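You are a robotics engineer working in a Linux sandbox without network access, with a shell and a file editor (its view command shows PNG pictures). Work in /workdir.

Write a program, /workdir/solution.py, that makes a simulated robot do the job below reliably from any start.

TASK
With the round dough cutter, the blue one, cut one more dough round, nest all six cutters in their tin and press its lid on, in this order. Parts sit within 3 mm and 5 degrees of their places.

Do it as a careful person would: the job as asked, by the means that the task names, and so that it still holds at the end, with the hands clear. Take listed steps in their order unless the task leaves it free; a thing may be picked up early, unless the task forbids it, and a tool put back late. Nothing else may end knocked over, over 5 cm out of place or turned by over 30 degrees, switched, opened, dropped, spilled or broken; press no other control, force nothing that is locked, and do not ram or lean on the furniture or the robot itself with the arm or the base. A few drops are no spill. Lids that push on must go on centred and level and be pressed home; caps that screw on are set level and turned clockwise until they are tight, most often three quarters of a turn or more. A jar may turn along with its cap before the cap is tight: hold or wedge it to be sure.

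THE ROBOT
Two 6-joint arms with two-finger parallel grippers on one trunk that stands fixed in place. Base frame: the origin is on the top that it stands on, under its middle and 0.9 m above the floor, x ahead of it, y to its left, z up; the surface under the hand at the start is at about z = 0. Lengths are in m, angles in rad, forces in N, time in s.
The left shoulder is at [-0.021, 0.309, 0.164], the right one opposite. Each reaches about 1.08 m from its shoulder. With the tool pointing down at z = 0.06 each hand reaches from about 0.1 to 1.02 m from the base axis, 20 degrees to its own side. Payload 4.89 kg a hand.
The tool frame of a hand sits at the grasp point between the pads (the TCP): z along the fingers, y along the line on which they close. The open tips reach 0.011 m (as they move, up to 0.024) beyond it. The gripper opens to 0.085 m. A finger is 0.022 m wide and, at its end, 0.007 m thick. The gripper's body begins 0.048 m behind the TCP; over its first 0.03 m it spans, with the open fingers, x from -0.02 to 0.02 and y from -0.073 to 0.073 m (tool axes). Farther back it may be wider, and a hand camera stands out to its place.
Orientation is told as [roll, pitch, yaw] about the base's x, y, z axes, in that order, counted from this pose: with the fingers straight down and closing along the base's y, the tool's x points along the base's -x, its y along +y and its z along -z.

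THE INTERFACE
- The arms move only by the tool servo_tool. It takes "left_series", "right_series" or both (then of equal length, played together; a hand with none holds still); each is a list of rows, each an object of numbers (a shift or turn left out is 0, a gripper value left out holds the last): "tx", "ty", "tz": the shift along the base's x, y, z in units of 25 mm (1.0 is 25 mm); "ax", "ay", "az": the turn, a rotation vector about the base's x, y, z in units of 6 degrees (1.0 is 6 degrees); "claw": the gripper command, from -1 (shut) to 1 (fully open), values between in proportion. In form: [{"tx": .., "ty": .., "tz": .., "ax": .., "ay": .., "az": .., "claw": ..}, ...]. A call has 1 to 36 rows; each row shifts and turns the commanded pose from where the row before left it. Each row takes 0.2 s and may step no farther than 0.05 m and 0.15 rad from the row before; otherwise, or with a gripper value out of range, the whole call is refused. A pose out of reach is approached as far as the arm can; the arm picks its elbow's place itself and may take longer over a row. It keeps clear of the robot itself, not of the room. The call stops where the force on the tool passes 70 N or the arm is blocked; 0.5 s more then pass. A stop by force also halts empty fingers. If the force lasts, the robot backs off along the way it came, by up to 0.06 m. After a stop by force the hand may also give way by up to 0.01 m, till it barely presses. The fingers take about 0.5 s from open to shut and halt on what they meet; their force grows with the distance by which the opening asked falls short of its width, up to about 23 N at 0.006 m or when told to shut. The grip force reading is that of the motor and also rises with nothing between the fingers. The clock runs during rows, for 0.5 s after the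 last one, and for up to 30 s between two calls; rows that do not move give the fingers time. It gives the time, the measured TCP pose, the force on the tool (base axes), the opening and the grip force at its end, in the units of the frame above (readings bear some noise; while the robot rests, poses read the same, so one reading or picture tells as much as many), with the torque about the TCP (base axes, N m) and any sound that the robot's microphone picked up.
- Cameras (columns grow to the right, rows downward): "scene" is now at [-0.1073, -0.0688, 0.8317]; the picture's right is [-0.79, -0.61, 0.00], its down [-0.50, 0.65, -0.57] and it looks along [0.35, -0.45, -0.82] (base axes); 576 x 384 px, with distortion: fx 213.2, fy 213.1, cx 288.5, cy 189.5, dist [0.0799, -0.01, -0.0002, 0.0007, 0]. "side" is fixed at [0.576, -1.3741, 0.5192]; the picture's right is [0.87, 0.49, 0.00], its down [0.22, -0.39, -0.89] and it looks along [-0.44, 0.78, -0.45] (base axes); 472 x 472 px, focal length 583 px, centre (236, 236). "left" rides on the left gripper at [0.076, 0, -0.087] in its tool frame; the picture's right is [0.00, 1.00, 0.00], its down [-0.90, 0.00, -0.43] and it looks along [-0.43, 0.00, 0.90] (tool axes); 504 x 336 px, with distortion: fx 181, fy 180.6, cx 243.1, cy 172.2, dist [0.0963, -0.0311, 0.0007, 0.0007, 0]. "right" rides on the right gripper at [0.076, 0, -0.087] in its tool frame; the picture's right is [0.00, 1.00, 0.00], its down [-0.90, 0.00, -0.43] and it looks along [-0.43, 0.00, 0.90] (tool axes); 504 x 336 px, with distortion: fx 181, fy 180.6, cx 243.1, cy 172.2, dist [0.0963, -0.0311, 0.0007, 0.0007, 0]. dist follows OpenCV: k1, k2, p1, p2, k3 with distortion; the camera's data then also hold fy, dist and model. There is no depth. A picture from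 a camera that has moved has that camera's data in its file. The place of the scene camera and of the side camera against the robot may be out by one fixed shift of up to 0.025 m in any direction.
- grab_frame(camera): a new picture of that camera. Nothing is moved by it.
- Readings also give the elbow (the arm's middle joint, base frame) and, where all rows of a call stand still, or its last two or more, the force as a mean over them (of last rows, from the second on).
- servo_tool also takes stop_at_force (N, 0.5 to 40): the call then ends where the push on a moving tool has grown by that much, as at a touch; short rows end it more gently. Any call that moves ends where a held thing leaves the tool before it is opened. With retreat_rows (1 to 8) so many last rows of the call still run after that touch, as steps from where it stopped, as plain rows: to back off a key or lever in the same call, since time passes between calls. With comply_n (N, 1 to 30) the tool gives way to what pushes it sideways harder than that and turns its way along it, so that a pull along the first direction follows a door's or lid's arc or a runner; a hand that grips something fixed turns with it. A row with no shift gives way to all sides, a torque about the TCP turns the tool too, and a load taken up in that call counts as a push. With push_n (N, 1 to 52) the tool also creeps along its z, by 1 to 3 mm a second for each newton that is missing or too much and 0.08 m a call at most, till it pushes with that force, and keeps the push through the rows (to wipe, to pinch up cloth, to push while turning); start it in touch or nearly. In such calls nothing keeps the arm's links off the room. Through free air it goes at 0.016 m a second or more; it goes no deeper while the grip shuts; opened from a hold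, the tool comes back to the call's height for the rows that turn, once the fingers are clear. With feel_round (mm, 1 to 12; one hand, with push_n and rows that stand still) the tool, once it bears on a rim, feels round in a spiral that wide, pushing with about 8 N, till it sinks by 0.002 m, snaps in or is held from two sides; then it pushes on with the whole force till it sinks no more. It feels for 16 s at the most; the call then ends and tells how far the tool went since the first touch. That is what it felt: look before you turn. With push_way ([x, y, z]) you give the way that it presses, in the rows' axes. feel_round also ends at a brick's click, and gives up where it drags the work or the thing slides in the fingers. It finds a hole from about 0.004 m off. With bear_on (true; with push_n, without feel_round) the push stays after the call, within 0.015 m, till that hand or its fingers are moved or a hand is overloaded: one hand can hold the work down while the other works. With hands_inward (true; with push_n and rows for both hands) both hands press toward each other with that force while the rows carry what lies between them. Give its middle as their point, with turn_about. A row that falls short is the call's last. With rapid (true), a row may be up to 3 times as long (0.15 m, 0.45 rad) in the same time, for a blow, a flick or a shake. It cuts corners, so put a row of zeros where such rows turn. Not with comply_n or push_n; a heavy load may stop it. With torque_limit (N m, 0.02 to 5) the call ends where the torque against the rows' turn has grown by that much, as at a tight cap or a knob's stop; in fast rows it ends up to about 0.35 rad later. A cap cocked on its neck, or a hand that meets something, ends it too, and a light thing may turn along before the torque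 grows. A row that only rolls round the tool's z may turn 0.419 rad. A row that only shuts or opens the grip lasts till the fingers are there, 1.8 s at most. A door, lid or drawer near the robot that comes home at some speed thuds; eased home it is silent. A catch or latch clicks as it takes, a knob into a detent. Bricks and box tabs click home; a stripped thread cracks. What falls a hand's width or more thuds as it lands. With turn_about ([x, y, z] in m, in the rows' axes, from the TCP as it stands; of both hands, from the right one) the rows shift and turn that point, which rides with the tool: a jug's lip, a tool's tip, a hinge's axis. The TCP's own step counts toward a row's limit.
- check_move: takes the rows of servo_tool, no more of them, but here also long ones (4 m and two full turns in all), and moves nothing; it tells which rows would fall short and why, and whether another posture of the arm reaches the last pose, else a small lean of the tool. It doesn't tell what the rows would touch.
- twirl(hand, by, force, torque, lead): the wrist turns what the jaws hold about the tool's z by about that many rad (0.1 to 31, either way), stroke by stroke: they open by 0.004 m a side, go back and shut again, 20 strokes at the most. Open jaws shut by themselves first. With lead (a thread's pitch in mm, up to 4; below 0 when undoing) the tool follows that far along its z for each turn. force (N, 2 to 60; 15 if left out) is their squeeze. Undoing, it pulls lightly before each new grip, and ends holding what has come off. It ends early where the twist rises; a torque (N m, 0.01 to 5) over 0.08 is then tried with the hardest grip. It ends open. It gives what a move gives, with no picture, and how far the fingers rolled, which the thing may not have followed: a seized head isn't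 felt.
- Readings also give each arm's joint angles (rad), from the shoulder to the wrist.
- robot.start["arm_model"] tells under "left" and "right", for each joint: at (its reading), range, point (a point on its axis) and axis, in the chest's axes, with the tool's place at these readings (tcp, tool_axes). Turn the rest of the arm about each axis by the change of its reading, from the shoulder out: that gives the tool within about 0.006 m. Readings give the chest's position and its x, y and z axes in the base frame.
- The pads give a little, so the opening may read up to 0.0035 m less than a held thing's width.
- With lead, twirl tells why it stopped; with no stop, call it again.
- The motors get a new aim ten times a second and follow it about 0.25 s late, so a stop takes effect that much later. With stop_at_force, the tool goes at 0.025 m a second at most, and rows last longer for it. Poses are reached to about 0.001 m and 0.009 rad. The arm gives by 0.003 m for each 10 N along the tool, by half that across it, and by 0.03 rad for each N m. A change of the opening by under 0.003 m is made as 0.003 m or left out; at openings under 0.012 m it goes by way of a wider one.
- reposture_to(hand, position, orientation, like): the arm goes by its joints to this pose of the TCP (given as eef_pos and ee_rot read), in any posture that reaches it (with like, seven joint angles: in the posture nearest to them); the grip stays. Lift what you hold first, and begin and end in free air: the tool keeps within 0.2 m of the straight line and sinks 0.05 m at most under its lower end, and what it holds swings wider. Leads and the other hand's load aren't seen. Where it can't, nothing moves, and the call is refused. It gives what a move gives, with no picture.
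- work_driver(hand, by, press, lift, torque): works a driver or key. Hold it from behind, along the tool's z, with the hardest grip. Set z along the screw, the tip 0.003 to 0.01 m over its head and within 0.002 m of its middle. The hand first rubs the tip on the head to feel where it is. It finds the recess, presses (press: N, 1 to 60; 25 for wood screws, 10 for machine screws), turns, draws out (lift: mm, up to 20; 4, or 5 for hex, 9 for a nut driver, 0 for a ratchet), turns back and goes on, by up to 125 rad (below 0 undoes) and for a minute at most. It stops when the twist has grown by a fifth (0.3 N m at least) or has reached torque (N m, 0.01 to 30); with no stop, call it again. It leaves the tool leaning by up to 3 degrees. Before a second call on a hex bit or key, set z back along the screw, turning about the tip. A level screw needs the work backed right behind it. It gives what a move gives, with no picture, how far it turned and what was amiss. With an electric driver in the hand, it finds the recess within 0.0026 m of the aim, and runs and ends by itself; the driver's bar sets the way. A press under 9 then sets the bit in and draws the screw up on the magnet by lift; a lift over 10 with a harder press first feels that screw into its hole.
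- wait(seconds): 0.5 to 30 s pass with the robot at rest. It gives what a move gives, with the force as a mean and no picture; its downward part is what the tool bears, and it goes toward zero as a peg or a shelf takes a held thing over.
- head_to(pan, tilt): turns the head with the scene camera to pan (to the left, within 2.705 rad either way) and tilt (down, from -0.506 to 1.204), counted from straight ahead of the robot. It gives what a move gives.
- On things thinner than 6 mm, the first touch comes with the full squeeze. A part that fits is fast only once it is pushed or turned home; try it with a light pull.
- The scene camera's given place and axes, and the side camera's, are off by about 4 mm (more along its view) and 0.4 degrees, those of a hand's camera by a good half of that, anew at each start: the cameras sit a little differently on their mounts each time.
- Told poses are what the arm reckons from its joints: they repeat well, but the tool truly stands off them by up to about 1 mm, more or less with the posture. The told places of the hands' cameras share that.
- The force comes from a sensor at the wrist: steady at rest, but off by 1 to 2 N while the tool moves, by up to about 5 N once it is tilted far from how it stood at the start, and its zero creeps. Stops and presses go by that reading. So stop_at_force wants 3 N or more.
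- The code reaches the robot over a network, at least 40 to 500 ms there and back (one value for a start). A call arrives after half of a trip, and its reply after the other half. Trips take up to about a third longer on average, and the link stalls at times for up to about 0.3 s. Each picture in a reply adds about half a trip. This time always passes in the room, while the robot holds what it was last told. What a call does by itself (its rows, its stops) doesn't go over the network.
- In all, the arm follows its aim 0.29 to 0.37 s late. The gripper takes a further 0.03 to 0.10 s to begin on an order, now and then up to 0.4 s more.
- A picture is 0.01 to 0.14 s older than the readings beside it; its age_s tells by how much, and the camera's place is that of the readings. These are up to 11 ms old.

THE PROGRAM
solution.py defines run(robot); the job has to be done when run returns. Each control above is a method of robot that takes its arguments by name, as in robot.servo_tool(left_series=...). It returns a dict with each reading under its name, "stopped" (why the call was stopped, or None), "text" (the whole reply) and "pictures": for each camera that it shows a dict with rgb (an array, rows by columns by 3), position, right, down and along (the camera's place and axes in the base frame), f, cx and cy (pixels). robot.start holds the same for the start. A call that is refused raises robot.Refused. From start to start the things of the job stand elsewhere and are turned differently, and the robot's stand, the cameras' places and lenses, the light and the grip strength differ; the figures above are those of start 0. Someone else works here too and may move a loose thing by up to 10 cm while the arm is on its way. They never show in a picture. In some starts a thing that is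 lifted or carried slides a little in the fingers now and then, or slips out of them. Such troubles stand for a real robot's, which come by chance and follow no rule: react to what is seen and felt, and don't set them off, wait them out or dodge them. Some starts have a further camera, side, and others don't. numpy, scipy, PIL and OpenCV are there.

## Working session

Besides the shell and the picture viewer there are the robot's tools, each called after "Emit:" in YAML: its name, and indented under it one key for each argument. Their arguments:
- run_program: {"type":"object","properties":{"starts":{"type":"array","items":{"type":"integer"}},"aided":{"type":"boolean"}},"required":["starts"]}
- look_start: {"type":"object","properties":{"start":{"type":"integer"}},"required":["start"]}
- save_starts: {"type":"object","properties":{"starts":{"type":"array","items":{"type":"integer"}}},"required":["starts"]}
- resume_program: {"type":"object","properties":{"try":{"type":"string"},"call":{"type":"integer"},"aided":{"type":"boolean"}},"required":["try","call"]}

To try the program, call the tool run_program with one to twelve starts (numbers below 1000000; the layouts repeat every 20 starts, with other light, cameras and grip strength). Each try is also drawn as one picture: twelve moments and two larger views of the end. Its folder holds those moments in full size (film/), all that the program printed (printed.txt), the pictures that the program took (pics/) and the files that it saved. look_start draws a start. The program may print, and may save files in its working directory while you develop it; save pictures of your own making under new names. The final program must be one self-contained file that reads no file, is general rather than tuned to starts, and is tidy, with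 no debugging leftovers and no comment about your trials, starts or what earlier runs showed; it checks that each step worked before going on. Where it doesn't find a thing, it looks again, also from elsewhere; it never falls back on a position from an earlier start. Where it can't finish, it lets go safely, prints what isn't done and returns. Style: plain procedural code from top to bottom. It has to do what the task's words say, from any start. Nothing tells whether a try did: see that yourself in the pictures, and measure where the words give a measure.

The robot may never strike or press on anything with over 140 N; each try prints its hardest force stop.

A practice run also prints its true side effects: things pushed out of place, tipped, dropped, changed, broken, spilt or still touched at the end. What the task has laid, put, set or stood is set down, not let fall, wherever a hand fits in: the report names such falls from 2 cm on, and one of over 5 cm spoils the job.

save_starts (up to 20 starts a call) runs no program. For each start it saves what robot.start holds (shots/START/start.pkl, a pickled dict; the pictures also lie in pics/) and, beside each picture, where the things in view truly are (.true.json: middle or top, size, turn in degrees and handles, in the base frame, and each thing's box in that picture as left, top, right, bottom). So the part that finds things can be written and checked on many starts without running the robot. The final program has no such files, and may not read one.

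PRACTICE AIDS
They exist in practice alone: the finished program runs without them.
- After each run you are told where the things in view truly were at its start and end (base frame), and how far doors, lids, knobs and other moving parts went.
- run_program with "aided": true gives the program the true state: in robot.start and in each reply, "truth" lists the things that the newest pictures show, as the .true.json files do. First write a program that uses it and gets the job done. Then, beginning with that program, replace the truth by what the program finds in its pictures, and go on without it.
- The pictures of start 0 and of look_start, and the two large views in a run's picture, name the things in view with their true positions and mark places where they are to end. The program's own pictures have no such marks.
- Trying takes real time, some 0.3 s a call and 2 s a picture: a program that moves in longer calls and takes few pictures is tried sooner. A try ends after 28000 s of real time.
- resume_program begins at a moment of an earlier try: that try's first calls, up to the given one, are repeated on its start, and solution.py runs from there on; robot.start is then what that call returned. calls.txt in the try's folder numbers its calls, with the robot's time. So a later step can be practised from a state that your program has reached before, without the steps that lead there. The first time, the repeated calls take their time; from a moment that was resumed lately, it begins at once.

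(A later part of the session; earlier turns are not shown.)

```bash
cd /workdir; wc -l core.py; cat core.py
```

```text
936 core.py
"""Cut one dough round with the blue cutter, nest the six cutters in their tin, press its lid on."""
import math
from types import SimpleNamespace

import cv2
import numpy as np
from scipy.spatial.transform import Rotation as Rot

DEG = math.pi / 180

# ---------------------------------------------------------------- the robot and the things

BASE = {"left": np.array([0.06, 0.42]), "right": np.array([0.06, -0.42])}  # first joint axes
CAMERA_OFFSET = np.array([-0.076, 0, 0.087])  # from the TCP, for a hand that points down
FULLY_OPEN = 0.085

HEIGHT = 0.034  # of every cutter: a plain lower half and a narrower, fluted upper half
TIN_R, TIN_TOP, TIN_FLOOR = 0.0605, 0.043, 0.004
LID_R, LID_TOP, LID_SEAT, LID_HUE, KNOB_WIDTH = 0.0655, 0.010, 0.034, 207, 0.0275
DOUGH_TOP, MAT_TOP = 0.008, 0.001
CARRY = 0.06  # height of a carried thing's foot: over the tin's rim even if it slides in the fingers
LOW, HIGH = 0.075, 0.29  # heights of the TCP for a close look and for a survey
GRID = 0.002  # cell size of plan views

# In the order of nesting. hold: height of the fingertips over the foot; held: opening when
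# gripped; release: height of the fingertips when it is let go in the tin. The two widest are
# pinched by their wall. Only the two smallest leave room for fingers between them and the next.
CUTTERS = {
    "giant": SimpleNamespace(r=0.0555, hue=262, span=28, hold=0.022, held=0.0035, release=0.0445),
    "wide": SimpleNamespace(r=0.0475, hue=122, span=38, hold=0.021, held=0.0035, release=0.0395),
    "tiny": SimpleNamespace(r=0.0165, hue=20, span=12, hold=0.010, held=0.032, release=0.0145),
    "small": SimpleNamespace(r=0.0235, hue=44, span=13, hold=0.012, held=0.046, release=0.0165),
    "round": SimpleNamespace(r=0.0305, hue=205, span=28, hold=0.021, held=0.056, release=0.0395),
    "large": SimpleNamespace(r=0.0395, hue=336, span=15, hold=0.021, held=0.074, release=0.0395),
}

# Places from which a hand camera surveys the part of the counter that its arm reaches.
LOOKOUTS = {"left": list(np.array([(0.36, -0.27), (0.32, -0.12), (0.45, -0.15), (0.33, -0.37)])),
            "right": list(np.array([(0.17, -0.78), (0.02, -0.74), (0.3, -0.56), (0.12, -1), (0.33, -0.85), (0.33, -0.3)]))}

now = SimpleNamespace()  # what is known at the moment; run() sets it up


class GiveUp(Exception):
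    """The job cannot be finished; the message tells why."""


# ---------------------------------------------------------------- moving

def rotation(yaw, lean):
    return Rot.from_euler("ZY", [yaw, lean])


def wrap(angle):
    return (angle + math.pi) % (2 * math.pi) - math.pi


def heading(angle):
    return np.array([math.cos(angle), math.sin(angle)])


def polar(hand, point):
    """Azimuth and distance of a point from that arm's first joint."""
    x, y = np.asarray(point)[:2] - BASE[hand]
    return math.atan2(y, x), math.hypot(x, y)


def pose(hand):
    return np.array(now.reply[hand + "_eef_pos"]), Rot.from_euler("xyz", now.reply[hand + "_ee_rot"])


def width(hand):
    return now.reply[hand + "_width"]


def tip_reach(opening):
    """How far the fingertips stand beyond the TCP at this opening."""
    return math.sqrt(0.0575 ** 2 - (opening / 2 - 0.0057) ** 2) - 0.033


def tcp_for(xy, z, yaw, lean, opening):
    """The TCP that puts the point between the fingertips at xy, z."""
    return np.array([*xy, z]) + rotation(yaw, lean).apply([0, 0, tip_reach(opening)])


def lean_for(*points):
    """Close to its own base, the right hand reaches the counter only if it leans outward."""
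    nearest = min(polar("right", p)[1] for p in points)
    return float(np.clip((0.25 - nearest) * 250, 0, 25)) * DEG


def row(shift=(0, 0, 0), turn=(0, 0, 0), opening=None):
    values = [*(np.asarray(shift) / 0.025), *(np.asarray(turn) / (6 * DEG))]
    result = dict(zip(("tx", "ty", "tz", "ax", "ay", "az"), map(float, values)))
    if opening is not None:
        result["claw"] = float(np.clip(2 * opening / FULLY_OPEN - 1, -1, 1))
    return result


def play(hand, rows, **options):
    """Runs the rows and returns why they were stopped, or an empty string."""
    for first in range(0, len(rows), 36):
        now.reply = now.robot.servo_tool(**{hand + "_series": rows[first:first + 36]}, **options)
        if now.reply["stopped"]:
            return now.reply["stopped"]
    return ""


def rows_to(hand, target, yaw, lean, opening, pace):
    """Rows from the measured pose to the target, on an arc round the arm's base."""
    place, turn = pose(hand)
    yaw_now, lean_now, _ = turn.as_euler("ZYX")
    (azimuth_now, distance_now), (azimuth, distance) = polar(hand, place), polar(hand, target)
    first = np.array([azimuth_now, distance_now, place[2], wrap(yaw_now - azimuth_now), lean_now])
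    change = np.array([azimuth, distance, target[2], wrap(yaw - azimuth), lean]) - first
    length = math.hypot(change[0] * max(distance, distance_now), change[1], change[2])
    count = max(1, math.ceil(length / pace), math.ceil(math.hypot(change[0] + change[3], change[4]) / pace / 3.5))
    rows = []
    for k in range(1, count + 1):
        a, d, z, relative_yaw, tilt = first + change * k / count
        next_place, next_turn = np.array([*(BASE[hand] + d * heading(a)), z]), rotation(a + relative_yaw, tilt)
        rows.append(row(next_place - place, (next_turn * turn.inv()).as_rotvec(), opening))
        place, turn = next_place, next_turn
    return rows


def go(hand, target, yaw, lean, opening=None, pace=0.035, tolerance=0.002):
    """Moves through free air and tells whether the hand got there."""
    for _ in range(4):
        stopped = play(hand, rows_to(hand, target, yaw, lean, opening, pace))
        place, turn = pose(hand)
        miss = np.linalg.norm(place - target) + max(0, (turn * rotation(yaw, lean).inv()).magnitude() - 0.02)
        if miss < tolerance or (stopped and "left the tool" not in stopped):
            break
    return miss < max(tolerance, 0.003)


def reaches(hand, target, yaw, lean):
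    answer = now.robot.check_move(**{hand + "_series": rows_to(hand, target, yaw, lean, None, 0.1)})
    return "fall short" not in answer["text"]


def feel(hand, target, yaw, lean, force=6):
    """Moves slowly until it arrives or touches something; returns the distance that is left."""
    play(hand, rows_to(hand, target, yaw, lean, None, 0.02), stop_at_force=force)
    return float(np.linalg.norm(pose(hand)[0] - target))


def rise(hand, z):
    """Straight up to at least this height of the TCP."""
    place, turn = pose(hand)
    yaw, lean, _ = turn.as_euler("ZYX")
    return place[2] > z - 0.002 or go(hand, np.array([*place[:2], z]), yaw, lean, pace=0.02)


def grip(hand, opening):
    play(hand, [row(opening=opening), row()])


def holds(hand, held):
    return max(0.0015, held - 0.0075) < width(hand) < held + 0.006


def park(hand):
    """Out of the other arm's way. This also turns the right shoulder away from the mat."""
    azimuth = -135 * DEG if hand == "right" else -50 * DEG
    rise(hand, 0.12)
    go(hand, np.array([*(BASE[hand] + 0.45 * heading(azimuth)), 0.3]), azimuth, 0, tolerance=0.02)


# ---------------------------------------------------------------- seeing

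def look(hand):
    """A picture from the hand's camera, with the camera's place corrected."""
    pic = dict(now.robot.grab_frame(camera=hand)["pictures"][hand])
    pic["position"] = np.array(pic["position"]) + pose(hand)[1].apply(now.camera_shift[hand])
    pic["hsv"] = cv2.split(cv2.cvtColor(pic["rgb"].astype(np.float32) / 255, cv2.COLOR_RGB2HSV))
    now.picture = pic
    return pic


def project(pic, points):
    """Pixels of base-frame points; those that the lens cannot show land outside the picture."""
    p = (points - pic["position"]) @ np.array([pic["right"], pic["down"], pic["along"]]).T
    depth = np.maximum(p[..., 2], 1e-4)
    x, y = p[..., 0] / depth, p[..., 1] / depth
    k1, k2, p1, p2, k3 = pic.get("dist", np.zeros(5))
    rr = x * x + y * y
    gain = 1 + rr * (k1 + rr * (k2 + rr * k3))
    u = pic["f"] * (x * gain + 2 * p1 * x * y + p2 * (rr + 2 * x * x)) + pic["cx"]
    v = pic.get("fy", pic["f"]) * (y * gain + p1 * (rr + 2 * y * y) + 2 * p2 * x * y) + pic["cy"]
    return np.where((rr < 3)[..., None], np.stack([u, v], -1), -99).astype(np.float32)


def sample(pic, image, xy, z):
    """The image's values at an array of places on the level z."""
    points = np.concatenate([xy, np.full(xy.shape[:-1] + (1,), z)], -1)
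    return cv2.remap(image, project(pic, points), None, cv2.INTER_LINEAR)


def grid(centre, half):
    steps = np.arange(-round(half / GRID), round(half / GRID) + 1) * GRID
    return np.stack(np.meshgrid(centre[0] + steps, centre[1] + steps, indexing="ij"), -1)


def rays(count):
    return np.array([heading(2 * math.pi * k / count) for k in range(count)])


def ramp(x, low, high):
    return np.clip((x - low) / (high - low), 0, 1).astype(np.float32)


def hue_window(pic, hue, span):
    return ramp(np.abs((pic["hsv"][0] - hue + 180) % 360 - 180), span + 4, span - 4)


def hue_mask(pic, hue, span):
    _, s, v = pic["hsv"]
    return hue_window(pic, hue, span) * ramp(s, 0.2, 0.35) * ramp(s * v, 0.06, 0.12)


def colour_mask(pic, name):
    if name == "lid":
        return hue_mask(pic, LID_HUE, 20)
    mask = hue_mask(pic, CUTTERS[name].hue, CUTTERS[name].span)
    if name != "round":
        return mask
    red, _, blue = cv2.split(pic["rgb"].astype(np.float32))  # on the red mat its thin wall is only pale lilac
    blueness = (blue - red) / (blue + red + 40)
    ground = cv2.morphologyEx(blueness, cv2.MORPH_OPEN, np.ones((15, 15)))
    return np.maximum(mask, ramp(blueness, -0.04, 0.04) * ramp(blueness - ground, 0.07, 0.16))


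def whiteness(pic):
    return pic["rgb"].min(2).astype(np.float32) / 255


def band_mean(plan, inner, outer):
    """Mean of a plan view over a ring-shaped band round each of its cells."""
    r = np.linalg.norm(grid((0, 0), outer + GRID), axis=-1)
    kernel = ramp(r, inner - GRID / 2, inner + GRID / 2) * ramp(r, outer + GRID / 2, outer - GRID / 2)
    return cv2.filter2D(plan, -1, kernel / kernel.sum(), borderType=cv2.BORDER_CONSTANT)


def cutter_scores(pic, name, xy):
    """An upright cutter has its colour all round at three levels, and none beyond or within its wall.

    From straight above the wall may mirror the ground, so the top edge alone counts too."""
    mask, r = colour_mask(pic, name), CUTTERS[name].r
    levels = ((0.008, r - 0.001), (0.017, r - 0.001), (0.031, r - 0.004))
    plans = [sample(pic, mask, xy, z) for z, _ in levels]
    wall = np.mean([band_mean(plan, r - 0.001, r + 0.001) for plan, (_, r) in zip(plans, levels)], 0)
    edge = band_mean(sample(pic, cv2.dilate(mask, np.ones((3, 3))), xy, HEIGHT), r - 0.0045, r - 0.0025)
    filled = band_mean(plans[1], -GRID, 0.006) if r > 0.025 else 0
    return np.maximum(wall, 0.55 * edge + 0.45 * wall) - band_mean(np.min(plans, 0), r + 0.005, r + 0.012) - 0.5 * filled


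def lid_scores(pic, xy):
    plan = sample(pic, colour_mask(pic, "lid"), xy, LID_TOP)
    return band_mean(plan, 0.035, LID_R - 0.003) - band_mean(plan, LID_R + 0.005, LID_R + 0.012)


def tin_scores(pic, xy):
    """The tin has a bright rim all round that falls off outward, and is not blue inside."""
    white = cv2.dilate(whiteness(pic), np.ones((3, 3)))
    plan = np.log(sample(pic, white, xy, TIN_TOP) + 0.15)
    seen = cv2.erode(sample(pic, np.ones_like(white), xy, TIN_TOP), np.ones((5, 5)))
    gx, gy = cv2.Sobel(plan, -1, 0, 1, scale=0.25), cv2.Sobel(plan, -1, 1, 0, scale=0.25)
    score = np.zeros_like(plan)
    for u in rays(48):
        fall = ramp(-(gx * u[0] + gy * u[1]) - np.abs(gx * u[1] - gy * u[0]), 0.05, 0.25) * seen
        shift = np.round(u * (TIN_R + 0.001) / GRID).astype(int)
        score += np.roll(cv2.dilate(fall, np.ones((3, 3))), -shift, (0, 1)) / 48
    blue = sample(pic, colour_mask(pic, "lid"), xy, TIN_TOP)
    return cv2.blur(score, (3, 3)) - band_mean(blue, 0.02, TIN_R - 0.01)


def spot(pic, name, near, within):
    """The likeliest place of a thing near a point, and a score that goes up to 1."""
    xy = grid(near, within + 0.08)
    if name == "tin":
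        scores = tin_scores(pic, xy)
    elif name == "lid":
        scores = lid_scores(pic, xy)
    else:
        scores = cutter_scores(pic, name, xy)
    scores[np.linalg.norm(xy - near, axis=-1) > within] = -1
    best = np.unravel_index(np.argmax(scores), scores.shape)
    return xy[best], float(scores[best])


def shows(pic, name, centre, z):
    """Whether a cutter's colour is seen all round its wall at this place and level."""
    return sample(pic, colour_mask(pic, name), centre + (CUTTERS[name].r - 0.004) * rays(36)[None], z).mean() > 0.6


def fit_circle(pic, feature, centre, z, radius, spans, tolerance):
    """The level circle along which a feature falls outward: centre, radius and the share found."""
    outward, centre = rays(180), np.array(centre, float)
    basis = np.c_[outward, np.ones(len(outward))]
    for span in spans:
        r = radius + np.arange(-span - 0.001, span + 0.001, 0.0002)
        profiles = sample(pic, feature, centre + outward[:, None] * r[:, None], z)
        fall = -np.diff(cv2.GaussianBlur(profiles, (0, 0), 3, sigmaY=0.1), axis=1)[:, 4:-4]
        edge = r[4 + fall.argmax(1)] + 0.0001
        clear = fall.max(1) > max(0.002, 0.2 * np.median(fall.max(1)))
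        fit = np.array([0, 0, np.median(edge)])
        for scale in (4, 3, 2, 1.5, 1.5, 1.5):
            weight = clear * np.maximum(0, 1 - ((edge - basis @ fit) / (scale * tolerance)) ** 2)
            fit = np.linalg.lstsq(basis * weight[:, None], edge * weight, rcond=None)[0]
        share = float(np.mean(clear & (np.abs(edge - basis @ fit) < tolerance)))
        if share < 0.2:
            break
        centre, radius = centre + fit[:2], fit[2]
    return centre, radius, share


def measure(pic, name, near):
    """The exact centre of a thing that stands upright under the camera, else None."""
    if name == "tin":
        feature, z, radius, tolerance = whiteness(pic), TIN_TOP, TIN_R, 0.001
    elif name == "lid":
        feature, z, radius, tolerance = colour_mask(pic, name), LID_TOP, LID_R + 0.001, 0.001
    else:
        feature, z, radius, tolerance = colour_mask(pic, name), HEIGHT, CUTTERS[name].r * 0.955, 0.002
    fits = [fit_circle(pic, feature, start, z, radius, (0.004, 0.003, 0.003), tolerance)
            for start in (near, *(near + 0.004 * rays(6)))]
    centre, found, share = max(fits, key=lambda fit: fit[2])
    return centre if share > 0.6 and abs(found - radius) < 0.001 + 0.07 * radius else None


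def nest_offset(pic, name, tin):
    """How far a cutter that stands on the tin's floor is off the tin's middle, else None."""
    cutter, top = CUTTERS[name], HEIGHT + TIN_FLOOR
    h, s, v = pic["hsv"]
    brightness = 1.6 if name == "giant" else 0.6  # the tin's wall mirrors the giant's colour
    feature = (v * (brightness + s * np.cos((h - cutter.hue) * DEG))).astype(np.float32)
< truncated lines 341-595 >
...np.linalg.norm(board.xy - BASE["right"] - 0.28 * heading(-17 * DEG), axis=-1)
    return best_cell(board, 5 * np.minimum(board.bare, 0.05) + 5 * np.minimum(distance, 0.26) - astray)


def round_is_cut(centre):
    """A groove runs all round the place, and the round lies inside it."""
    pic = hover("left", centre)
    green = pic["rgb"][..., 1].astype(np.float32) / 255
    found, radius, share = fit_circle(pic, green, centre, DOUGH_TOP, 0.029, (0.007, 0.004, 0.003), 0.0012)
    return share > 0.6 and abs(radius - 0.028) < 0.005 and dough_around(pic, found, 0.005, 0.02) > 0.6


def cut_round():
    """The left hand presses the cutter; a right finger keeps the round down as it is drawn out."""
    park("right")
    board, cut_at, through = map_board(), None, False
    for _ in range(10):
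        centre = find("left", "round")
        if centre is None:
            break
        pic = now.picture
        in_groove = cut_at is not None and np.linalg.norm(centre - cut_at) < 0.008
        on_dough = not in_groove and dough_around(pic, centre, 0.004, 0.016) > 0.5
        on_whole_dough = at(board, board.room, centre) > 0.042 or (
            dough_around(pic, centre, 0.0372, 0.039) > 0.95 and dough_around(pic, centre, 0.002, 0.02) > 0.95)
        if cut_at is None and on_whole_dough and calibrate_camera("left", "round", -90 * DEG):
            centre = now.places["round"]
        side = side_for(board, centre)
        if not take_slanted(centre, DOUGH_TOP if on_dough else MAT_TOP, side):
            continue
        if cut_at is None and not on_whole_dough:
            move_slanted(free_dough(board), DOUGH_TOP, side_for(board, free_dough(board)))
            continue
        if cut_at is None or in_groove:
            ready = finger_in(centre, side) and holds("left", 0.060)
            if ready:
                cut_at, through = centre, stamp(centre, side) or through
            finger_out(centre, side)
            if not ready:
                grip("left", FULLY_OPEN)
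                continue
        if not move_slanted(free_mat(board), MAT_TOP, side_for(board, free_mat(board))):
            continue
        seen = round_is_cut(cut_at)
        if seen or through:
            if not seen:
                now.doubts.append("the cutter went through the dough, but the round was not seen lying there")
            park("left")
            return
        board, cut_at = map_board(), None
    raise GiveUp("the blue cutter could not be found, pressed through the dough or put down again")


# ---------------------------------------------------------------- nesting

def wall_offset(name):
    """How far from its middle a cutter is gripped: the two widest are pinched by their wall."""
    return CUTTERS[name].r - 0.0043 if 2 * CUTTERS[name].r > FULLY_OPEN else 0.0


def cutter_pose(name, centre, tips, yaw, lean):
    """The right hand's pose on a cutter at this centre, with the fingertips at this height."""
    point = centre + wall_offset(name) * heading(yaw + 90 * DEG)
    return tcp_for(point, tips, yaw, lean, CUTTERS[name].held), yaw, lean


def tin_yaw(name):
    azimuth, _ = polar("right", now.places["tin"])
    return azimuth - 90 * DEG if wall_offset(name) else view_yaw("right", now.places["tin"])


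def grasp_yaws(name, centre):
    """Yaws at which the hand reaches the cutter, those with room for the fingers first."""
    azimuth, _ = polar("right", centre)
    radii = {"tin": TIN_R, "lid": LID_R, **{other: cutter.r for other, cutter in CUTTERS.items()}}
    others = [(place, radii[other]) for other, place in now.places.items() if other != name and other not in now.nested]
    choices = []
    for degrees in (-90, -60, -120, -30, 0, -150, 30, 60, 90):
        yaw = azimuth + degrees * DEG
        across = heading(yaw + 90 * DEG)
        fingers = [centre + sign * (CUTTERS[name].r + 0.014) * across for sign in ((1,) if wall_offset(name) else (1, -1))]
        room = min(np.linalg.norm(finger - place) - radius for finger in fingers for place, radius in others)
        reached = polar("right", centre + wall_offset(name) * across)[1] > 0.26 or (degrees == 0 and not wall_offset(name))
        choices.append((not reached, -min(room, 0.024), len(choices), yaw))
    return [choice[-1] for choice in sorted(choices)]


def take_cutter(name, centre, foot, yaw, lean, spare):
    """Grips a cutter, coming down with the fingers this much wider than it; tells if it is held."""
    cutter = CUTTERS[name]
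    opening = 0.02 if wall_offset(name) else min(FULLY_OPEN, 2 * cutter.r + spare)
    if go("right", *cutter_pose(name, centre, 0.052, yaw, lean), opening, tolerance=0.0007):
        if feel("right", *cutter_pose(name, centre, foot + cutter.hold, yaw, lean)) < 0.003:
            grip("right", 0)
            if holds("right", cutter.held):
                return True
            grip("right", opening)
    rise("right", 0.078)
    return False


def let_go():
    """Opens only a little, for the next cutter is near, and leaves straight up."""
    grip("right", max(0.0125, width("right") + 0.006))
    rise("right", 0.078)


def lower_into_tin(name, aim, yaw, lean):
    """Lowers the held cutter to its place; tells whether nothing was in its way."""
    tips = CUTTERS[name].release + (0.011 * math.sin(lean) if CUTTERS[name].release > HEIGHT else 0)
    return feel("right", *cutter_pose(name, aim, tips, yaw, lean), force=5) < 0.010


def tin_is_there():
    pic = look("right")
    centre, _, share = fit_circle(pic, whiteness(pic), now.places["tin"], TIN_TOP, TIN_R, (0.004, 0.003), 0.001)
    return share > 0.3 and np.linalg.norm(centre - now.places["tin"]) < 0.005


def trim():
    """Against the error with which the cutters that were gripped across have landed so far."""
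    return -np.sum(now.landing_errors, 0) / (len(now.landing_errors) + 1) + np.zeros(2)


def carry(held, lifted, over):
    """Lifts what the right hand holds and takes it across; tells if it is still in the fingers."""
    go("right", *lifted, pace=0.02)
    if holds("right", held):
        go("right", *over, pace=0.03, tolerance=0.0007)
    return holds("right", held)


def put_in_tin(name, centre, attempt):
    """Fetches a cutter that stands outside the tin; tells whether it was let go at its place."""
    cutter, pic = CUTTERS[name], now.picture
    for other in now.places:
        if other not in (name, "tin", *now.nested):
            found, score = spot(pic, other, centre, 0.16)
            if score > 0.7:
                now.places[other] = found
    foot = DOUGH_TOP if name == "round" and dough_around(pic, centre, 0.039, 0.043) > 0.5 else 0.0
    aim, yaw = now.places["tin"] + trim(), grasp_yaws(name, centre)[attempt % 3]
    lean = 0.0 if wall_offset(name) else lean_for(centre, aim)
    if not take_cutter(name, centre, foot, yaw, lean, 0.014):
        return False
    lifted = cutter_pose(name, centre, CARRY + cutter.hold, yaw, lean)
    over = cutter_pose(name, aim, CARRY + cutter.hold, tin_yaw(name), lean)
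    if carry(cutter.held, lifted, over):
        if tin_is_there() and lower_into_tin(name, aim, tin_yaw(name), lean):
            now.places[name] = aim
            let_go()
            return True
        if carry(cutter.held, over, lifted):
            feel("right", *cutter_pose(name, centre, foot + cutter.hold, yaw, lean), force=4)
            let_go()
            return False
    now.places[name] = pose("right")[0][:2]
    rise("right", HIGH)
    return False


def shift_from_inside(name, offset, aim):
    """Opens the fingers gently inside one of the two widest cutters and moves it to the aim."""
    yaw, lean, opening = view_yaw("right", aim), lean_for(aim), 2 * CUTTERS[name].r - 0.029
    tips, narrow = aim - 0.015 * math.tan(lean) * heading(yaw), opening - 0.018
    if go("right", tcp_for(tips + offset, 0.052, yaw, lean, narrow), yaw, lean, narrow, tolerance=0.0007):
        if feel("right", tcp_for(tips + offset, 0.027, yaw, lean, opening), yaw, lean) < 0.003:
            play("right", [row(opening=step) for step in np.linspace(narrow, opening, 5)] + [row()] * 2)
            go("right", tcp_for(tips, 0.027, yaw, lean, opening), yaw, lean, tolerance=0.0007)
            grip("right", narrow)
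    rise("right", 0.078)


def shift_from_outside(name, offset, aim):
    """Takes one of the two smallest cutters again inside the tin and stands it at the aim."""
    yaw, lean = view_yaw("right", aim), lean_for(aim, aim + offset)
    if take_cutter(name, aim + offset, TIN_FLOOR, yaw, lean, 0.006):
        go("right", *cutter_pose(name, aim, CUTTERS[name].release + 0.003, yaw, lean), pace=0.01, tolerance=0.0007)
        lower_into_tin(name, aim, yaw, lean)
        let_go()


def shift_from_above(name, offset, aim):
    """Sets both fingertips on the rim of a cutter that has no room beside it, and slides it."""
    yaw, lean, opening = view_yaw("right", aim), lean_for(aim), 2 * CUTTERS[name].r - 0.0175
    stroke = -offset * (1 + 0.0006 / np.linalg.norm(offset))  # the pads give a little before it follows
    if go("right", tcp_for(aim - stroke / 2, 0.046, yaw, lean, opening), yaw, lean, opening, tolerance=0.0007):
        if feel("right", tcp_for(aim - stroke / 2, 0.035, yaw, lean, opening), yaw, lean, force=3) < 0.007:
            play("right", [row((*stroke / 2, 0))] * 2 + [row()] * 2, push_n=3, push_way=[0, 0, -1])
    rise("right", 0.078)


def inspect_tin():
    """Measures the tin anew, which leaves a picture of it from above."""
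    if find("right", "tin") is None:
        raise GiveUp("the tin was not found")


def offset_in_tin(name):
    return nest_offset(now.picture, name, now.places["tin"])


def get_into_tin(name):
    """Fetches a cutter until it is seen standing in the tin; returns how far it is off the middle."""
    for attempt in range(6):
        centre = find("right", name)
        if centre is None:
            break
        placed = put_in_tin(name, centre, attempt)
        inspect_tin()
        offset = offset_in_tin(name)
        if offset is not None:
            if placed and not wall_offset(name) and np.linalg.norm(offset) < 0.004:
                now.landing_errors.append(offset - trim())
            return offset
    raise GiveUp(f"the {name} cutter could not be found or put into the tin")


def centre_in_tin(name, offset, shift, tolerance):
    """Shifts a cutter to the tin's middle; each time it aims against the error that was left."""
    bias = trim()
    for _ in range(4):
        if np.linalg.norm(offset) < tolerance:
            break
        shift(name, offset, now.places["tin"] + bias)
        inspect_tin()
        offset = offset_in_tin(name)
        if offset is None:
            offset = get_into_tin(name)
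        elif np.linalg.norm(offset) < 0.003:
            bias = bias - 0.6 * offset


def nest(name):
    shift = shift_from_inside if wall_offset(name) else shift_from_outside if name in ("tiny", "small") else shift_from_above
    centre_in_tin(name, get_into_tin(name), shift, 0.0015)
    now.nested.append(name)


def check_nest():
    """Sets right a cutter that a later one has pushed aside, then checks all six."""
    for name in CUTTERS:
        offset = offset_in_tin(name)
        if offset is not None and name != "giant":
            centre_in_tin(name, offset, shift_from_above, 0.0023)
    for name in CUTTERS:
        offset = offset_in_tin(name)
        if offset is None or np.linalg.norm(offset) > 0.003:
            now.doubts.append(f"the {name} cutter was not seen within 3 mm of the tin's middle")


# ---------------------------------------------------------------- the lid

def knob_pose(centre, foot, yaw, lean):
    return tcp_for(centre, foot + 0.017, yaw, lean, KNOB_WIDTH), yaw, lean


def take_lid(centre, yaw, lean):
    if go("right", *knob_pose(centre, 0.038, yaw, lean), 0.05, tolerance=0.0007):
        if feel("right", *knob_pose(centre, 0, yaw, lean)) < 0.003:
            grip("right", 0)
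            if holds("right", KNOB_WIDTH):
                return True
            grip("right", 0.05)
    rise("right", 0.078)
    return False


def heard_snap():
    return any(line.startswith("heard") and "snap" in line for line in now.reply["text"].splitlines())


def press_home():
    """Pushes harder and harder until the lid is heard to snap on."""
    for force in (12, 20, 28, 36, 44, 52):
        play("right", [row()] * 8, push_n=force, push_way=[0, 0, -1])
        if heard_snap():
            return True
    return False


def put_lid_on(centre, leeway):
    """Fetches the lid and presses it home. If it does not sink over the rim, it is taken back."""
    aim = now.places["tin"] + trim()
    yaw, over_tin, lean = view_yaw("right", centre), view_yaw("right", aim), lean_for(centre, aim)
    if not take_lid(centre, yaw, lean):
        return False
    lifted, over = knob_pose(centre, CARRY, yaw, lean), knob_pose(aim, CARRY, over_tin, lean)
    snapped = False
    if carry(KNOB_WIDTH, lifted, over):
        short = feel("right", *knob_pose(aim, LID_SEAT - 0.01, over_tin, lean), force=5) - 0.01
        snapped = heard_snap() or (holds("right", KNOB_WIDTH) and -0.005 < short < leeway and press_home())
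        if not snapped and carry(KNOB_WIDTH, over, lifted):
            feel("right", *knob_pose(centre, 0, yaw, lean), force=4)
    now.places["lid"] = pose("right")[0][:2]
    grip("right", 0.05)
    rise("right", 0.13)
    return snapped


def close_tin():
    for attempt in range(5):
        centre = find("right", "lid")
        if centre is None:
            break
        if put_lid_on(centre, 0.005 + 0.002 * attempt):
            return
        inspect_tin()
    raise GiveUp("the lid could not be found or pressed home")


# ---------------------------------------------------------------- the job

def stand_clear():
    """Sets down whatever a hand still holds, and leaves both hands high over the counter."""
    for hand in BASE:
        if now.reply[hand + "_gripper_force"] > 8:
            place, turn = pose(hand)
            feel(hand, np.array([*place[:2], 0.03]), *turn.as_euler("ZYX")[:2], force=4)
            grip(hand, width(hand) + 0.01)
        rise(hand, 0.2)


def run(robot):
    now.robot, now.reply, now.camera_shift = robot, robot.start, {hand: np.zeros(3) for hand in BASE}
    now.places, now.nested, now.landing_errors, now.doubts = {}, [], [], []
    to_do = ["cut a round", *(f"nest the {name} cutter" for name in CUTTERS), "press the lid on"]
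    try:
        cut_round()
        to_do.pop(0)
        survey()
        calibrate_right_camera()
        inspect_tin()
        for name in CUTTERS:
            nest(name)
            to_do.pop(0)
        check_nest()
        close_tin()
        print("Done: a round is cut, the six cutters are nested and the lid is on.")
    except (GiveUp, robot.Refused) as reason:
        print(f"Stopped, for {reason}. Not done: {', '.join(to_do)}.")
    for doubt in now.doubts:
        print("In doubt:", doubt)
    stand_clear()
```

```bash
cd /workdir; sed -n 338,600p core.py; cat mk.sh; cat dbg.py
```

```text
    feature = (v * (brightness + s * np.cos((h - cutter.hue) * DEG))).astype(np.float32)
    radius, near, spans = cutter.r - 0.003, tin, (0.005, 0.004, 0.003)
    if name == "tiny" and "small" in now.nested:
        spans = (0.003, 0.003, 0.003)
    elif cutter.r < 0.035:
        near = spot(pic, name, tin, 0.045 - cutter.r)[0]
    centre, found, share = fit_circle(pic, feature, near, top, radius, spans, 0.002)
    coloured = sample(pic, hue_window(pic, cutter.hue, 48 if cutter.r > 0.03 else 25) * ramp(s, 0.1, 0.2),
                      centre + (found - 0.0015) * rays(72)[None], top).mean()
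    on_floor = abs(found - radius - 0.0005) < 0.0015 + 0.03 * radius
    return centre - tin if share > 0.75 and coloured > 0.35 and on_floor else None


# ---------------------------------------------------------------- finding things

def view_yaw(hand, xy):
    """The hand keeps away from the right arm's base and from what stands farther back."""
    if hand == "left":
        return 0.0
    azimuth, distance = polar(hand, xy)
    return azimuth - 90 * DEG if distance > 0.27 else azimuth


def hover(hand, xy, z=LOW, yaw=None):
    """Puts the hand's camera straight over xy, travelling on the higher level, and takes a picture."""
    yaw, lean = view_yaw(hand, xy) if yaw is None else yaw, 15 * DEG
    over = xy - rotation(yaw, lean).apply(CAMERA_OFFSET)[:2]
    rise(hand, z)
    if pose(hand)[0][2] > z + 0.1:
        go(hand, np.array([*over, HIGH]), yaw, lean, FULLY_OPEN, tolerance=0.02)
    go(hand, np.array([*over, z]), yaw, lean, FULLY_OPEN, tolerance=0.004)
    return look(hand)


def examine(hand, name, near, yaw=None):
    """Follows a thing from where it was last seen until it stands still. Its exact centre, or None."""
    for _ in range(4):
        found, score = spot(hover(hand, near, yaw=yaw), name, near, 0.13)
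        distance = np.linalg.norm(found - near)
        if score < (0.3 if distance < 0.03 else 0.6):
            break
        centre = measure(now.picture, name, found) if distance < 0.015 else None
        if centre is not None and np.linalg.norm(centre - near) < 0.007:
            again = measure(look(hand), name, centre)
            if again is not None and np.linalg.norm(again - centre) < 0.001:
                return (centre + again) / 2
        near = found if centre is None else centre
    return None


def beside(hand, point):
    """A place from which a survey picture shows the point's thing a little from the side."""
    azimuth, distance = polar(hand, point)
    return point + (0.12 if distance < 0.42 else -0.12) * heading(azimuth)


def find(hand, name):
    """The exact centre of an upright thing: at its last place, else wherever a survey shows it."""
    last = now.places.get(name)
    centre = None if last is None else examine(hand, name, last)
    for lookout in ([] if last is None else [beside(hand, last)]) + LOOKOUTS[hand]:
        if centre is not None:
            break
        found, score = spot(hover(hand, lookout, HIGH), name, lookout, 0.3)
        if 0.45 < score < 0.78:
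            found, score = spot(hover(hand, beside(hand, found), HIGH), name, found, 0.015)
        if score > 0.62:
            centre = examine(hand, name, found)
    if centre is not None:
        now.places[name] = centre
    return centre


def survey():
    """Rough places of the tin, the lid and the cutters, from high up."""
    best = {name: 0.55 for name in ("tin", "lid", *CUTTERS) if name not in now.places}
    for lookout in LOOKOUTS["right"]:
        pic = hover("right", lookout, HIGH)
        for name in best:
            found, score = spot(pic, name, lookout, 0.3)
            if score > best[name]:
                now.places[name], best[name] = found, score
        if min(best.values()) > 0.7:
            break


def calibrate_camera(hand, name, turn):
    """Looks at a thing that was just found from another side: the camera's mounting error turns along."""
    centre, first_turn = now.places[name], pose(hand)[1]
    other = examine(hand, name, centre, view_yaw(hand, centre) + turn)
    again = examine(hand, name, centre)
    if other is None or again is None or np.linalg.norm(again - centre) > 0.0015:
        return False
    error = np.linalg.solve(np.eye(2) - rotation(turn, 0).as_matrix()[:2, :2], other - centre)
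    if np.linalg.norm(error) > 0.008:
        return False
    now.camera_shift[hand] = now.camera_shift[hand] + first_turn.inv().apply([*error, 0])
    now.places[name] = centre + error
    return True


def calibrate_right_camera():
    for name in ("lid", "large", "wide", "lid"):
        centre = find("right", name)
        if centre is not None and polar("right", centre)[1] > 0.3 and calibrate_camera("right", name, math.pi):
            return
    raise GiveUp("the right hand's camera could not be checked")


# ---------------------------------------------------------------- cutting

def clearance(mask):
    return cv2.distanceTransform(mask.astype(np.uint8), cv2.DIST_L2, cv2.DIST_MASK_PRECISE) * GRID


def opened(mask, radius):
    """The part of a mask that discs of this radius cover."""
    return clearance(clearance(mask) < radius) <= radius


def map_board():
    """A plan of the mat: room on whole dough, room on bare mat, and distance from cut rounds."""
    for lookout in LOOKOUTS["left"]:
        pic = hover("left", lookout, HIGH)
        xy = grid(lookout, 0.42)
        rgb = pic["rgb"].astype(np.float32)
        redness = sample(pic, (rgb[..., 0] - rgb[..., 1]) / (rgb[..., 0] + rgb[..., 1] + 10), xy, DOUGH_TOP)
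        light = sample(pic, rgb.min(2), xy, DOUGH_TOP)
        red = (redness > 0.15) & (sample(pic, hue_window(pic, 0, 14), xy, DOUGH_TOP) > 0.5)
        _, labels, stats, _ = cv2.connectedComponentsWithStats(opened(~opened(~red, 0.008), 0.01).astype(np.uint8))
        bare = (labels > 0) & (stats[labels, cv2.CC_STAT_AREA] * GRID ** 2 > 0.008)
        if not bare.any():
            continue
        mat = cv2.fillConvexPoly(np.zeros(bare.shape, np.uint8), cv2.convexHull(cv2.findNonZero(bare.astype(np.uint8))), 1) > 0
        groove = light < 0.85 * cv2.morphologyEx(light, cv2.MORPH_CLOSE, np.ones((5, 5)))
        blue = sample(pic, colour_mask(pic, "round"), xy, DOUGH_TOP) > 0.3
        pale = mat & (redness < 0.15) & (light > 60) & ~groove & ~blue
        room = clearance(pale)
        if room.max() > 0.045:
            lumps = opened(pale, 0.02) & ~opened(pale, 0.036)
            place, score = spot(pic, "round", lookout, 0.3)
            if score > 0.55:
                now.places["round"] = place
            return SimpleNamespace(xy=xy, pale=pale, room=room, bare=clearance(bare), from_lumps=clearance(~opened(lumps, 0.01)))
    raise GiveUp("no dough was found")


def at(board, plan, point):
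    i, j = np.clip(np.round((point - board.xy[0, 0]) / GRID).astype(int), 0, len(plan) - 1)
    return plan[i, j]


def best_cell(board, merit):
    return board.xy[np.unravel_index(np.argmax(merit), merit.shape)]


def dough_around(pic, centre, inner, outer):
    """The share of the directions in which a band round the centre shows nothing but dough."""
    band = centre + rays(72)[:, None] * np.arange(inner, outer, 0.001)[:, None]
    rgb = sample(pic, pic["rgb"], band, DOUGH_TOP).astype(np.float32)
    redness = (rgb[..., 0] - rgb[..., 1]) / (rgb[..., 0] + rgb[..., 1] + 10)
    return float(np.mean(((np.abs(redness) < 0.15) & (rgb.min(2) > 50)).all(1)))


def side_for(board, centre, sides=(90, 100, 80, 110, 70, 120, 60, 50, 40)):
    """The side from which the left hand reaches the place, and neither hand meets an older round."""
    def merit(side):
        camera, far_finger = centre + 0.115 * heading(side), centre - 0.1 * heading(side)
        return min(0.03, at(board, board.from_lumps, camera), at(board, board.from_lumps, far_finger))
    choices = sorted((degrees * DEG for degrees in sides), key=merit, reverse=True)
    return next((side for side in choices if reaches("left", *slanted(centre, 0, side))), choices[0])


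def slanted(centre, foot, side):
    """The pose in which the left hand holds the blue cutter, leaving its top open for a finger."""
    return np.array([*centre, foot + 0.033]), side - math.pi, -50 * DEG


def take_slanted(centre, foot, side):
    rise("left", 0.12)
    go("left", *slanted(centre, 0.09, side), FULLY_OPEN)
    if go("left", *slanted(centre, foot + 0.05, side)) and shows(look("left"), "round", centre, foot + HEIGHT / 2):
        if feel("left", *slanted(centre, foot, side)) < 0.003:
            grip("left", 0)
            if holds("left", 0.060):
                return True
    grip("left", FULLY_OPEN)
    rise("left", 0.12)
    return False


def move_slanted(centre, foot, side):
    """Carries the blue cutter just clear of the dough and stands it down; tells if it got there."""
    rise("left", 0.06)
    if holds("left", 0.060):
        go("left", *slanted(centre, 0.027, side), pace=0.025)
    arrived = holds("left", 0.060)
    if arrived:
        feel("left", *slanted(centre, foot, side), force=4)
    now.places["round"] = pose("left")[0][:2]
    grip("left", FULLY_OPEN)
    rise("left", 0.12)
    return arrived


def finger_pose(centre, side, back, z):
    """A pose of the open right hand; with back = 0, its near finger is over the blue cutter."""
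    return np.array([*(centre - (0.054 + back) * heading(side)), z]), side - 90 * DEG, 0


def finger_in(centre, side):
    """Lowers one right finger through the blue cutter to just over the dough."""
    go("right", *finger_pose(centre, side, 0.06, 0.27), FULLY_OPEN, tolerance=0.01)
    go("right", *finger_pose(centre, side, 0.046, 0.066))
    return (feel("right", *finger_pose(centre, side, 0, 0.066), force=5) < 0.003
            and feel("right", *finger_pose(centre, side, 0, 0.0215), force=5) < 0.004)


def finger_out(centre, side):
    rise("right", 0.071)
    go("right", *finger_pose(centre, side, 0.066, 0.08))
    rise("right", 0.27)
    park("right")


def press_through():
    """Presses the held cutter slowly down until the mat stops it; tells if it went the dough's depth."""
    start = pose("left")[0][2]
    for force in (10, 22):
        play("left", [row((0, 0, -0.0007))] * 25, stop_at_force=force)
        if start - pose("left")[0][2] > DOUGH_TOP - MAT_TOP - 0.0007:
            return True
    return False


def stamp(centre, side):
    """Presses the cutter and draws it up past the finger, until the round is seen to stay behind."""
    through = False
    for _ in range(4):
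        go("left", *slanted(centre, DOUGH_TOP, side), pace=0.008)
        through = press_through() or through
        play("left", [row((0, 0, 0.005))] * 4)
        go("left", *slanted(centre, 0.025, side), pace=0.008)
        if not holds("left", 0.060) or dough_around(look("left"), centre + 0.01 * heading(side), 0.002, 0.011) > 0.97:
            break
    return through


def free_dough(board):
    return best_cell(board, 10 * np.minimum(board.room, 0.06) - np.linalg.norm(board.xy - (0.2, 0), axis=-1))


def free_mat(board):
    """A place on bare mat that the right hand reaches well."""
    distance = np.linalg.norm(board.xy - BASE["right"], axis=-1)
    astray = np.linalg.norm(board.xy - BASE["right"] - 0.28 * heading(-17 * DEG), axis=-1)
    return best_cell(board, 5 * np.minimum(board.bare, 0.05) + 5 * np.minimum(distance, 0.26) - astray)


def round_is_cut(centre):
    """A groove runs all round the place, and the round lies inside it."""
    pic = hover("left", centre)
    green = pic["rgb"][..., 1].astype(np.float32) / 255
#!/bin/bash
cd /workdir
(cat core.py; echo "_WRAP='go feel holds spot measure nest_offset fit_circle dough_around side_for take_slanted move_slanted examine find shows put_lid_on check_nest carry finger_in press_through round_is_cut take_cutter tin_is_there put_in_tin shift_from_inside shift_from_outside shift_from_above nest calibrate_camera take_lid press_home'.split()"; cat dbg.py; [ -n "$1" ] && cat $1) > solution.py
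python3 -c "import ast;ast.parse(open('solution.py').read())"


# ======== practice wrapper
import pickle as _pk, sys as _sys, traceback as _tb
_run = run
_G = SimpleNamespace(n=0, truth={}, pics=[], log=[], calls=0)
def _log(*a): _G.log.append('[%d c%d p%d] ' % (now.reply['clock'], _G.calls, _G.n) + ' '.join(str(x) for x in a))
def _fmt(x):
    if isinstance(x, np.ndarray): return str(np.round(x, 4).tolist())
    if isinstance(x, float): return '%.4f' % x
    if isinstance(x, tuple): return '(' + ','.join(_fmt(i) for i in x) + ')'
    if isinstance(x, (dict, SimpleNamespace)): return '.'
    return str(x)
def _wrap(name):
    f = globals()[name]
    def g(*a, **k):
        r = f(*a, **k)
        extra = ''
        if name in ('measure', 'nest_offset') and r is not None:
            key = {'tin': 'cutter tin', 'lid': 'cutter tin lid'}.get(a[1], a[1] + ' dough cutter')
            if key in _G.truth:
                t = np.array(_G.truth[key]['centre'][:2])
                if name == 'nest_offset': t = t - _G.truth['cutter tin']['centre'][:2]
                extra = 'err %s' % ((r - t) * 1e3).round(1).tolist()
        if name in ('feel',): extra = 'F %s z %s' % (now.reply[a[0] + '_force'], now.reply[a[0] + '_eef_pos'][2])
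        if name in ('holds',): extra = 'w %s' % width(a[0])
        if name == 'go' and r: return r
        _log(name, *[_fmt(x) for x in a if not isinstance(x, (dict, SimpleNamespace, tuple)) and np.ndim(x) < 2], '->', _fmt(r), extra)
        return r
    globals()[name] = g
for _n in _WRAP:
    if _n in globals(): _wrap(_n)
class _Proxy:
    def __init__(s, r): s.r = r; s.start = r.start; s.Refused = r.Refused
    def __getattr__(s, k):
        f = getattr(s.r, k)
        def g(**kw):
            r = f(**kw); _G.calls += 1
            if r.get('truth'): _G.truth.update({t['name']: t for t in r['truth']})
            if k == 'grab_frame':
                _G.n += 1
                _G.pics.append(dict(pic=r['pictures'][kw['camera']], truth=r.get('truth'), cam=kw['camera'], shift=now.camera_shift[kw['camera']], call=_G.calls,
                                    last={a: b for a, b in now.reply.items() if a not in ('pictures', 'truth', 'arm_model')}))
            else:
                if r.get('stopped'): _log('STOP', r['stopped'][:110])
                for l in r['text'].split('\n'):
                    if l.startswith('heard'): _log(l)
            return r
        return g
def run(robot):
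    try:
        _run(_Proxy(robot))
    except Exception:
        print(_tb.format_exc()[-400:])
    finally:
        _pk.dump(_G.pics, open('pics.pkl', 'wb')); open('log.txt', 'w').write('\n'.join(_G.log) + '\n')
```

```bash
cd /workdir; ./mk.sh; tail -3 solution.py; cat odd.sh; cat fin.py | head -40
```

```text
        print(_tb.format_exc()[-400:])
    finally:
        _pk.dump(_G.pics, open('pics.pkl', 'wb')); open('log.txt', 'w').write('\n'.join(_G.log) + '\n')
#!/bin/bash
# irregular events of runs
for r in "$@"; do echo "== $r"; grep -E "\-> False|examine.*None|find.*None|left the tool|shift_from|nest_offset.*None|heard|blocked" runs/$r/log.txt | grep -v "heard: snap" | cut -c1-130; done
# true offsets (mm) of each cutter at the last nest picture, and measured ones
import sys,glob,os
from tb import *
from pp import pics
N=list(CUTTERS)
for f in sorted(glob.glob('runs/%s*/pics.pkl'%sys.argv[1])):
    run=os.path.basename(os.path.dirname(f)); T={};best=None
    for k,p in enumerate(pics(run),1):
        T.update({t['name']:t for t in p['truth'] or []})
        if 'cutter tin' not in T or not all(KEY(n) in T for n in N): continue
        c=np.array(T['cutter tin']['centre'][:2])
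        if all(np.linalg.norm(np.array(T[KEY(n)]['centre'])-[*c,0.021])<0.012 for n in N) and np.linalg.norm(np.array(p['pic']['position'][:2])-c)<0.012:
            pic=prep(p['pic']); pic['position']=pic['position']+Rot.from_euler('xyz',p['last']['right_ee_rot']).apply(p['shift'])
            now.nested=N; t=measure(pic,'tin',c)
            m={n:nest_offset(pic,n,t) for n in N}
            print(run,' '.join('%s %.1f/%s'%(n[0],np.linalg.norm(np.array(T[KEY(n)]['centre'][:2])-c)*1e3,'-' if m[n] is None else '%.1f'%(np.linalg.norm(m[n])*1e3)) for n in N)); break
```

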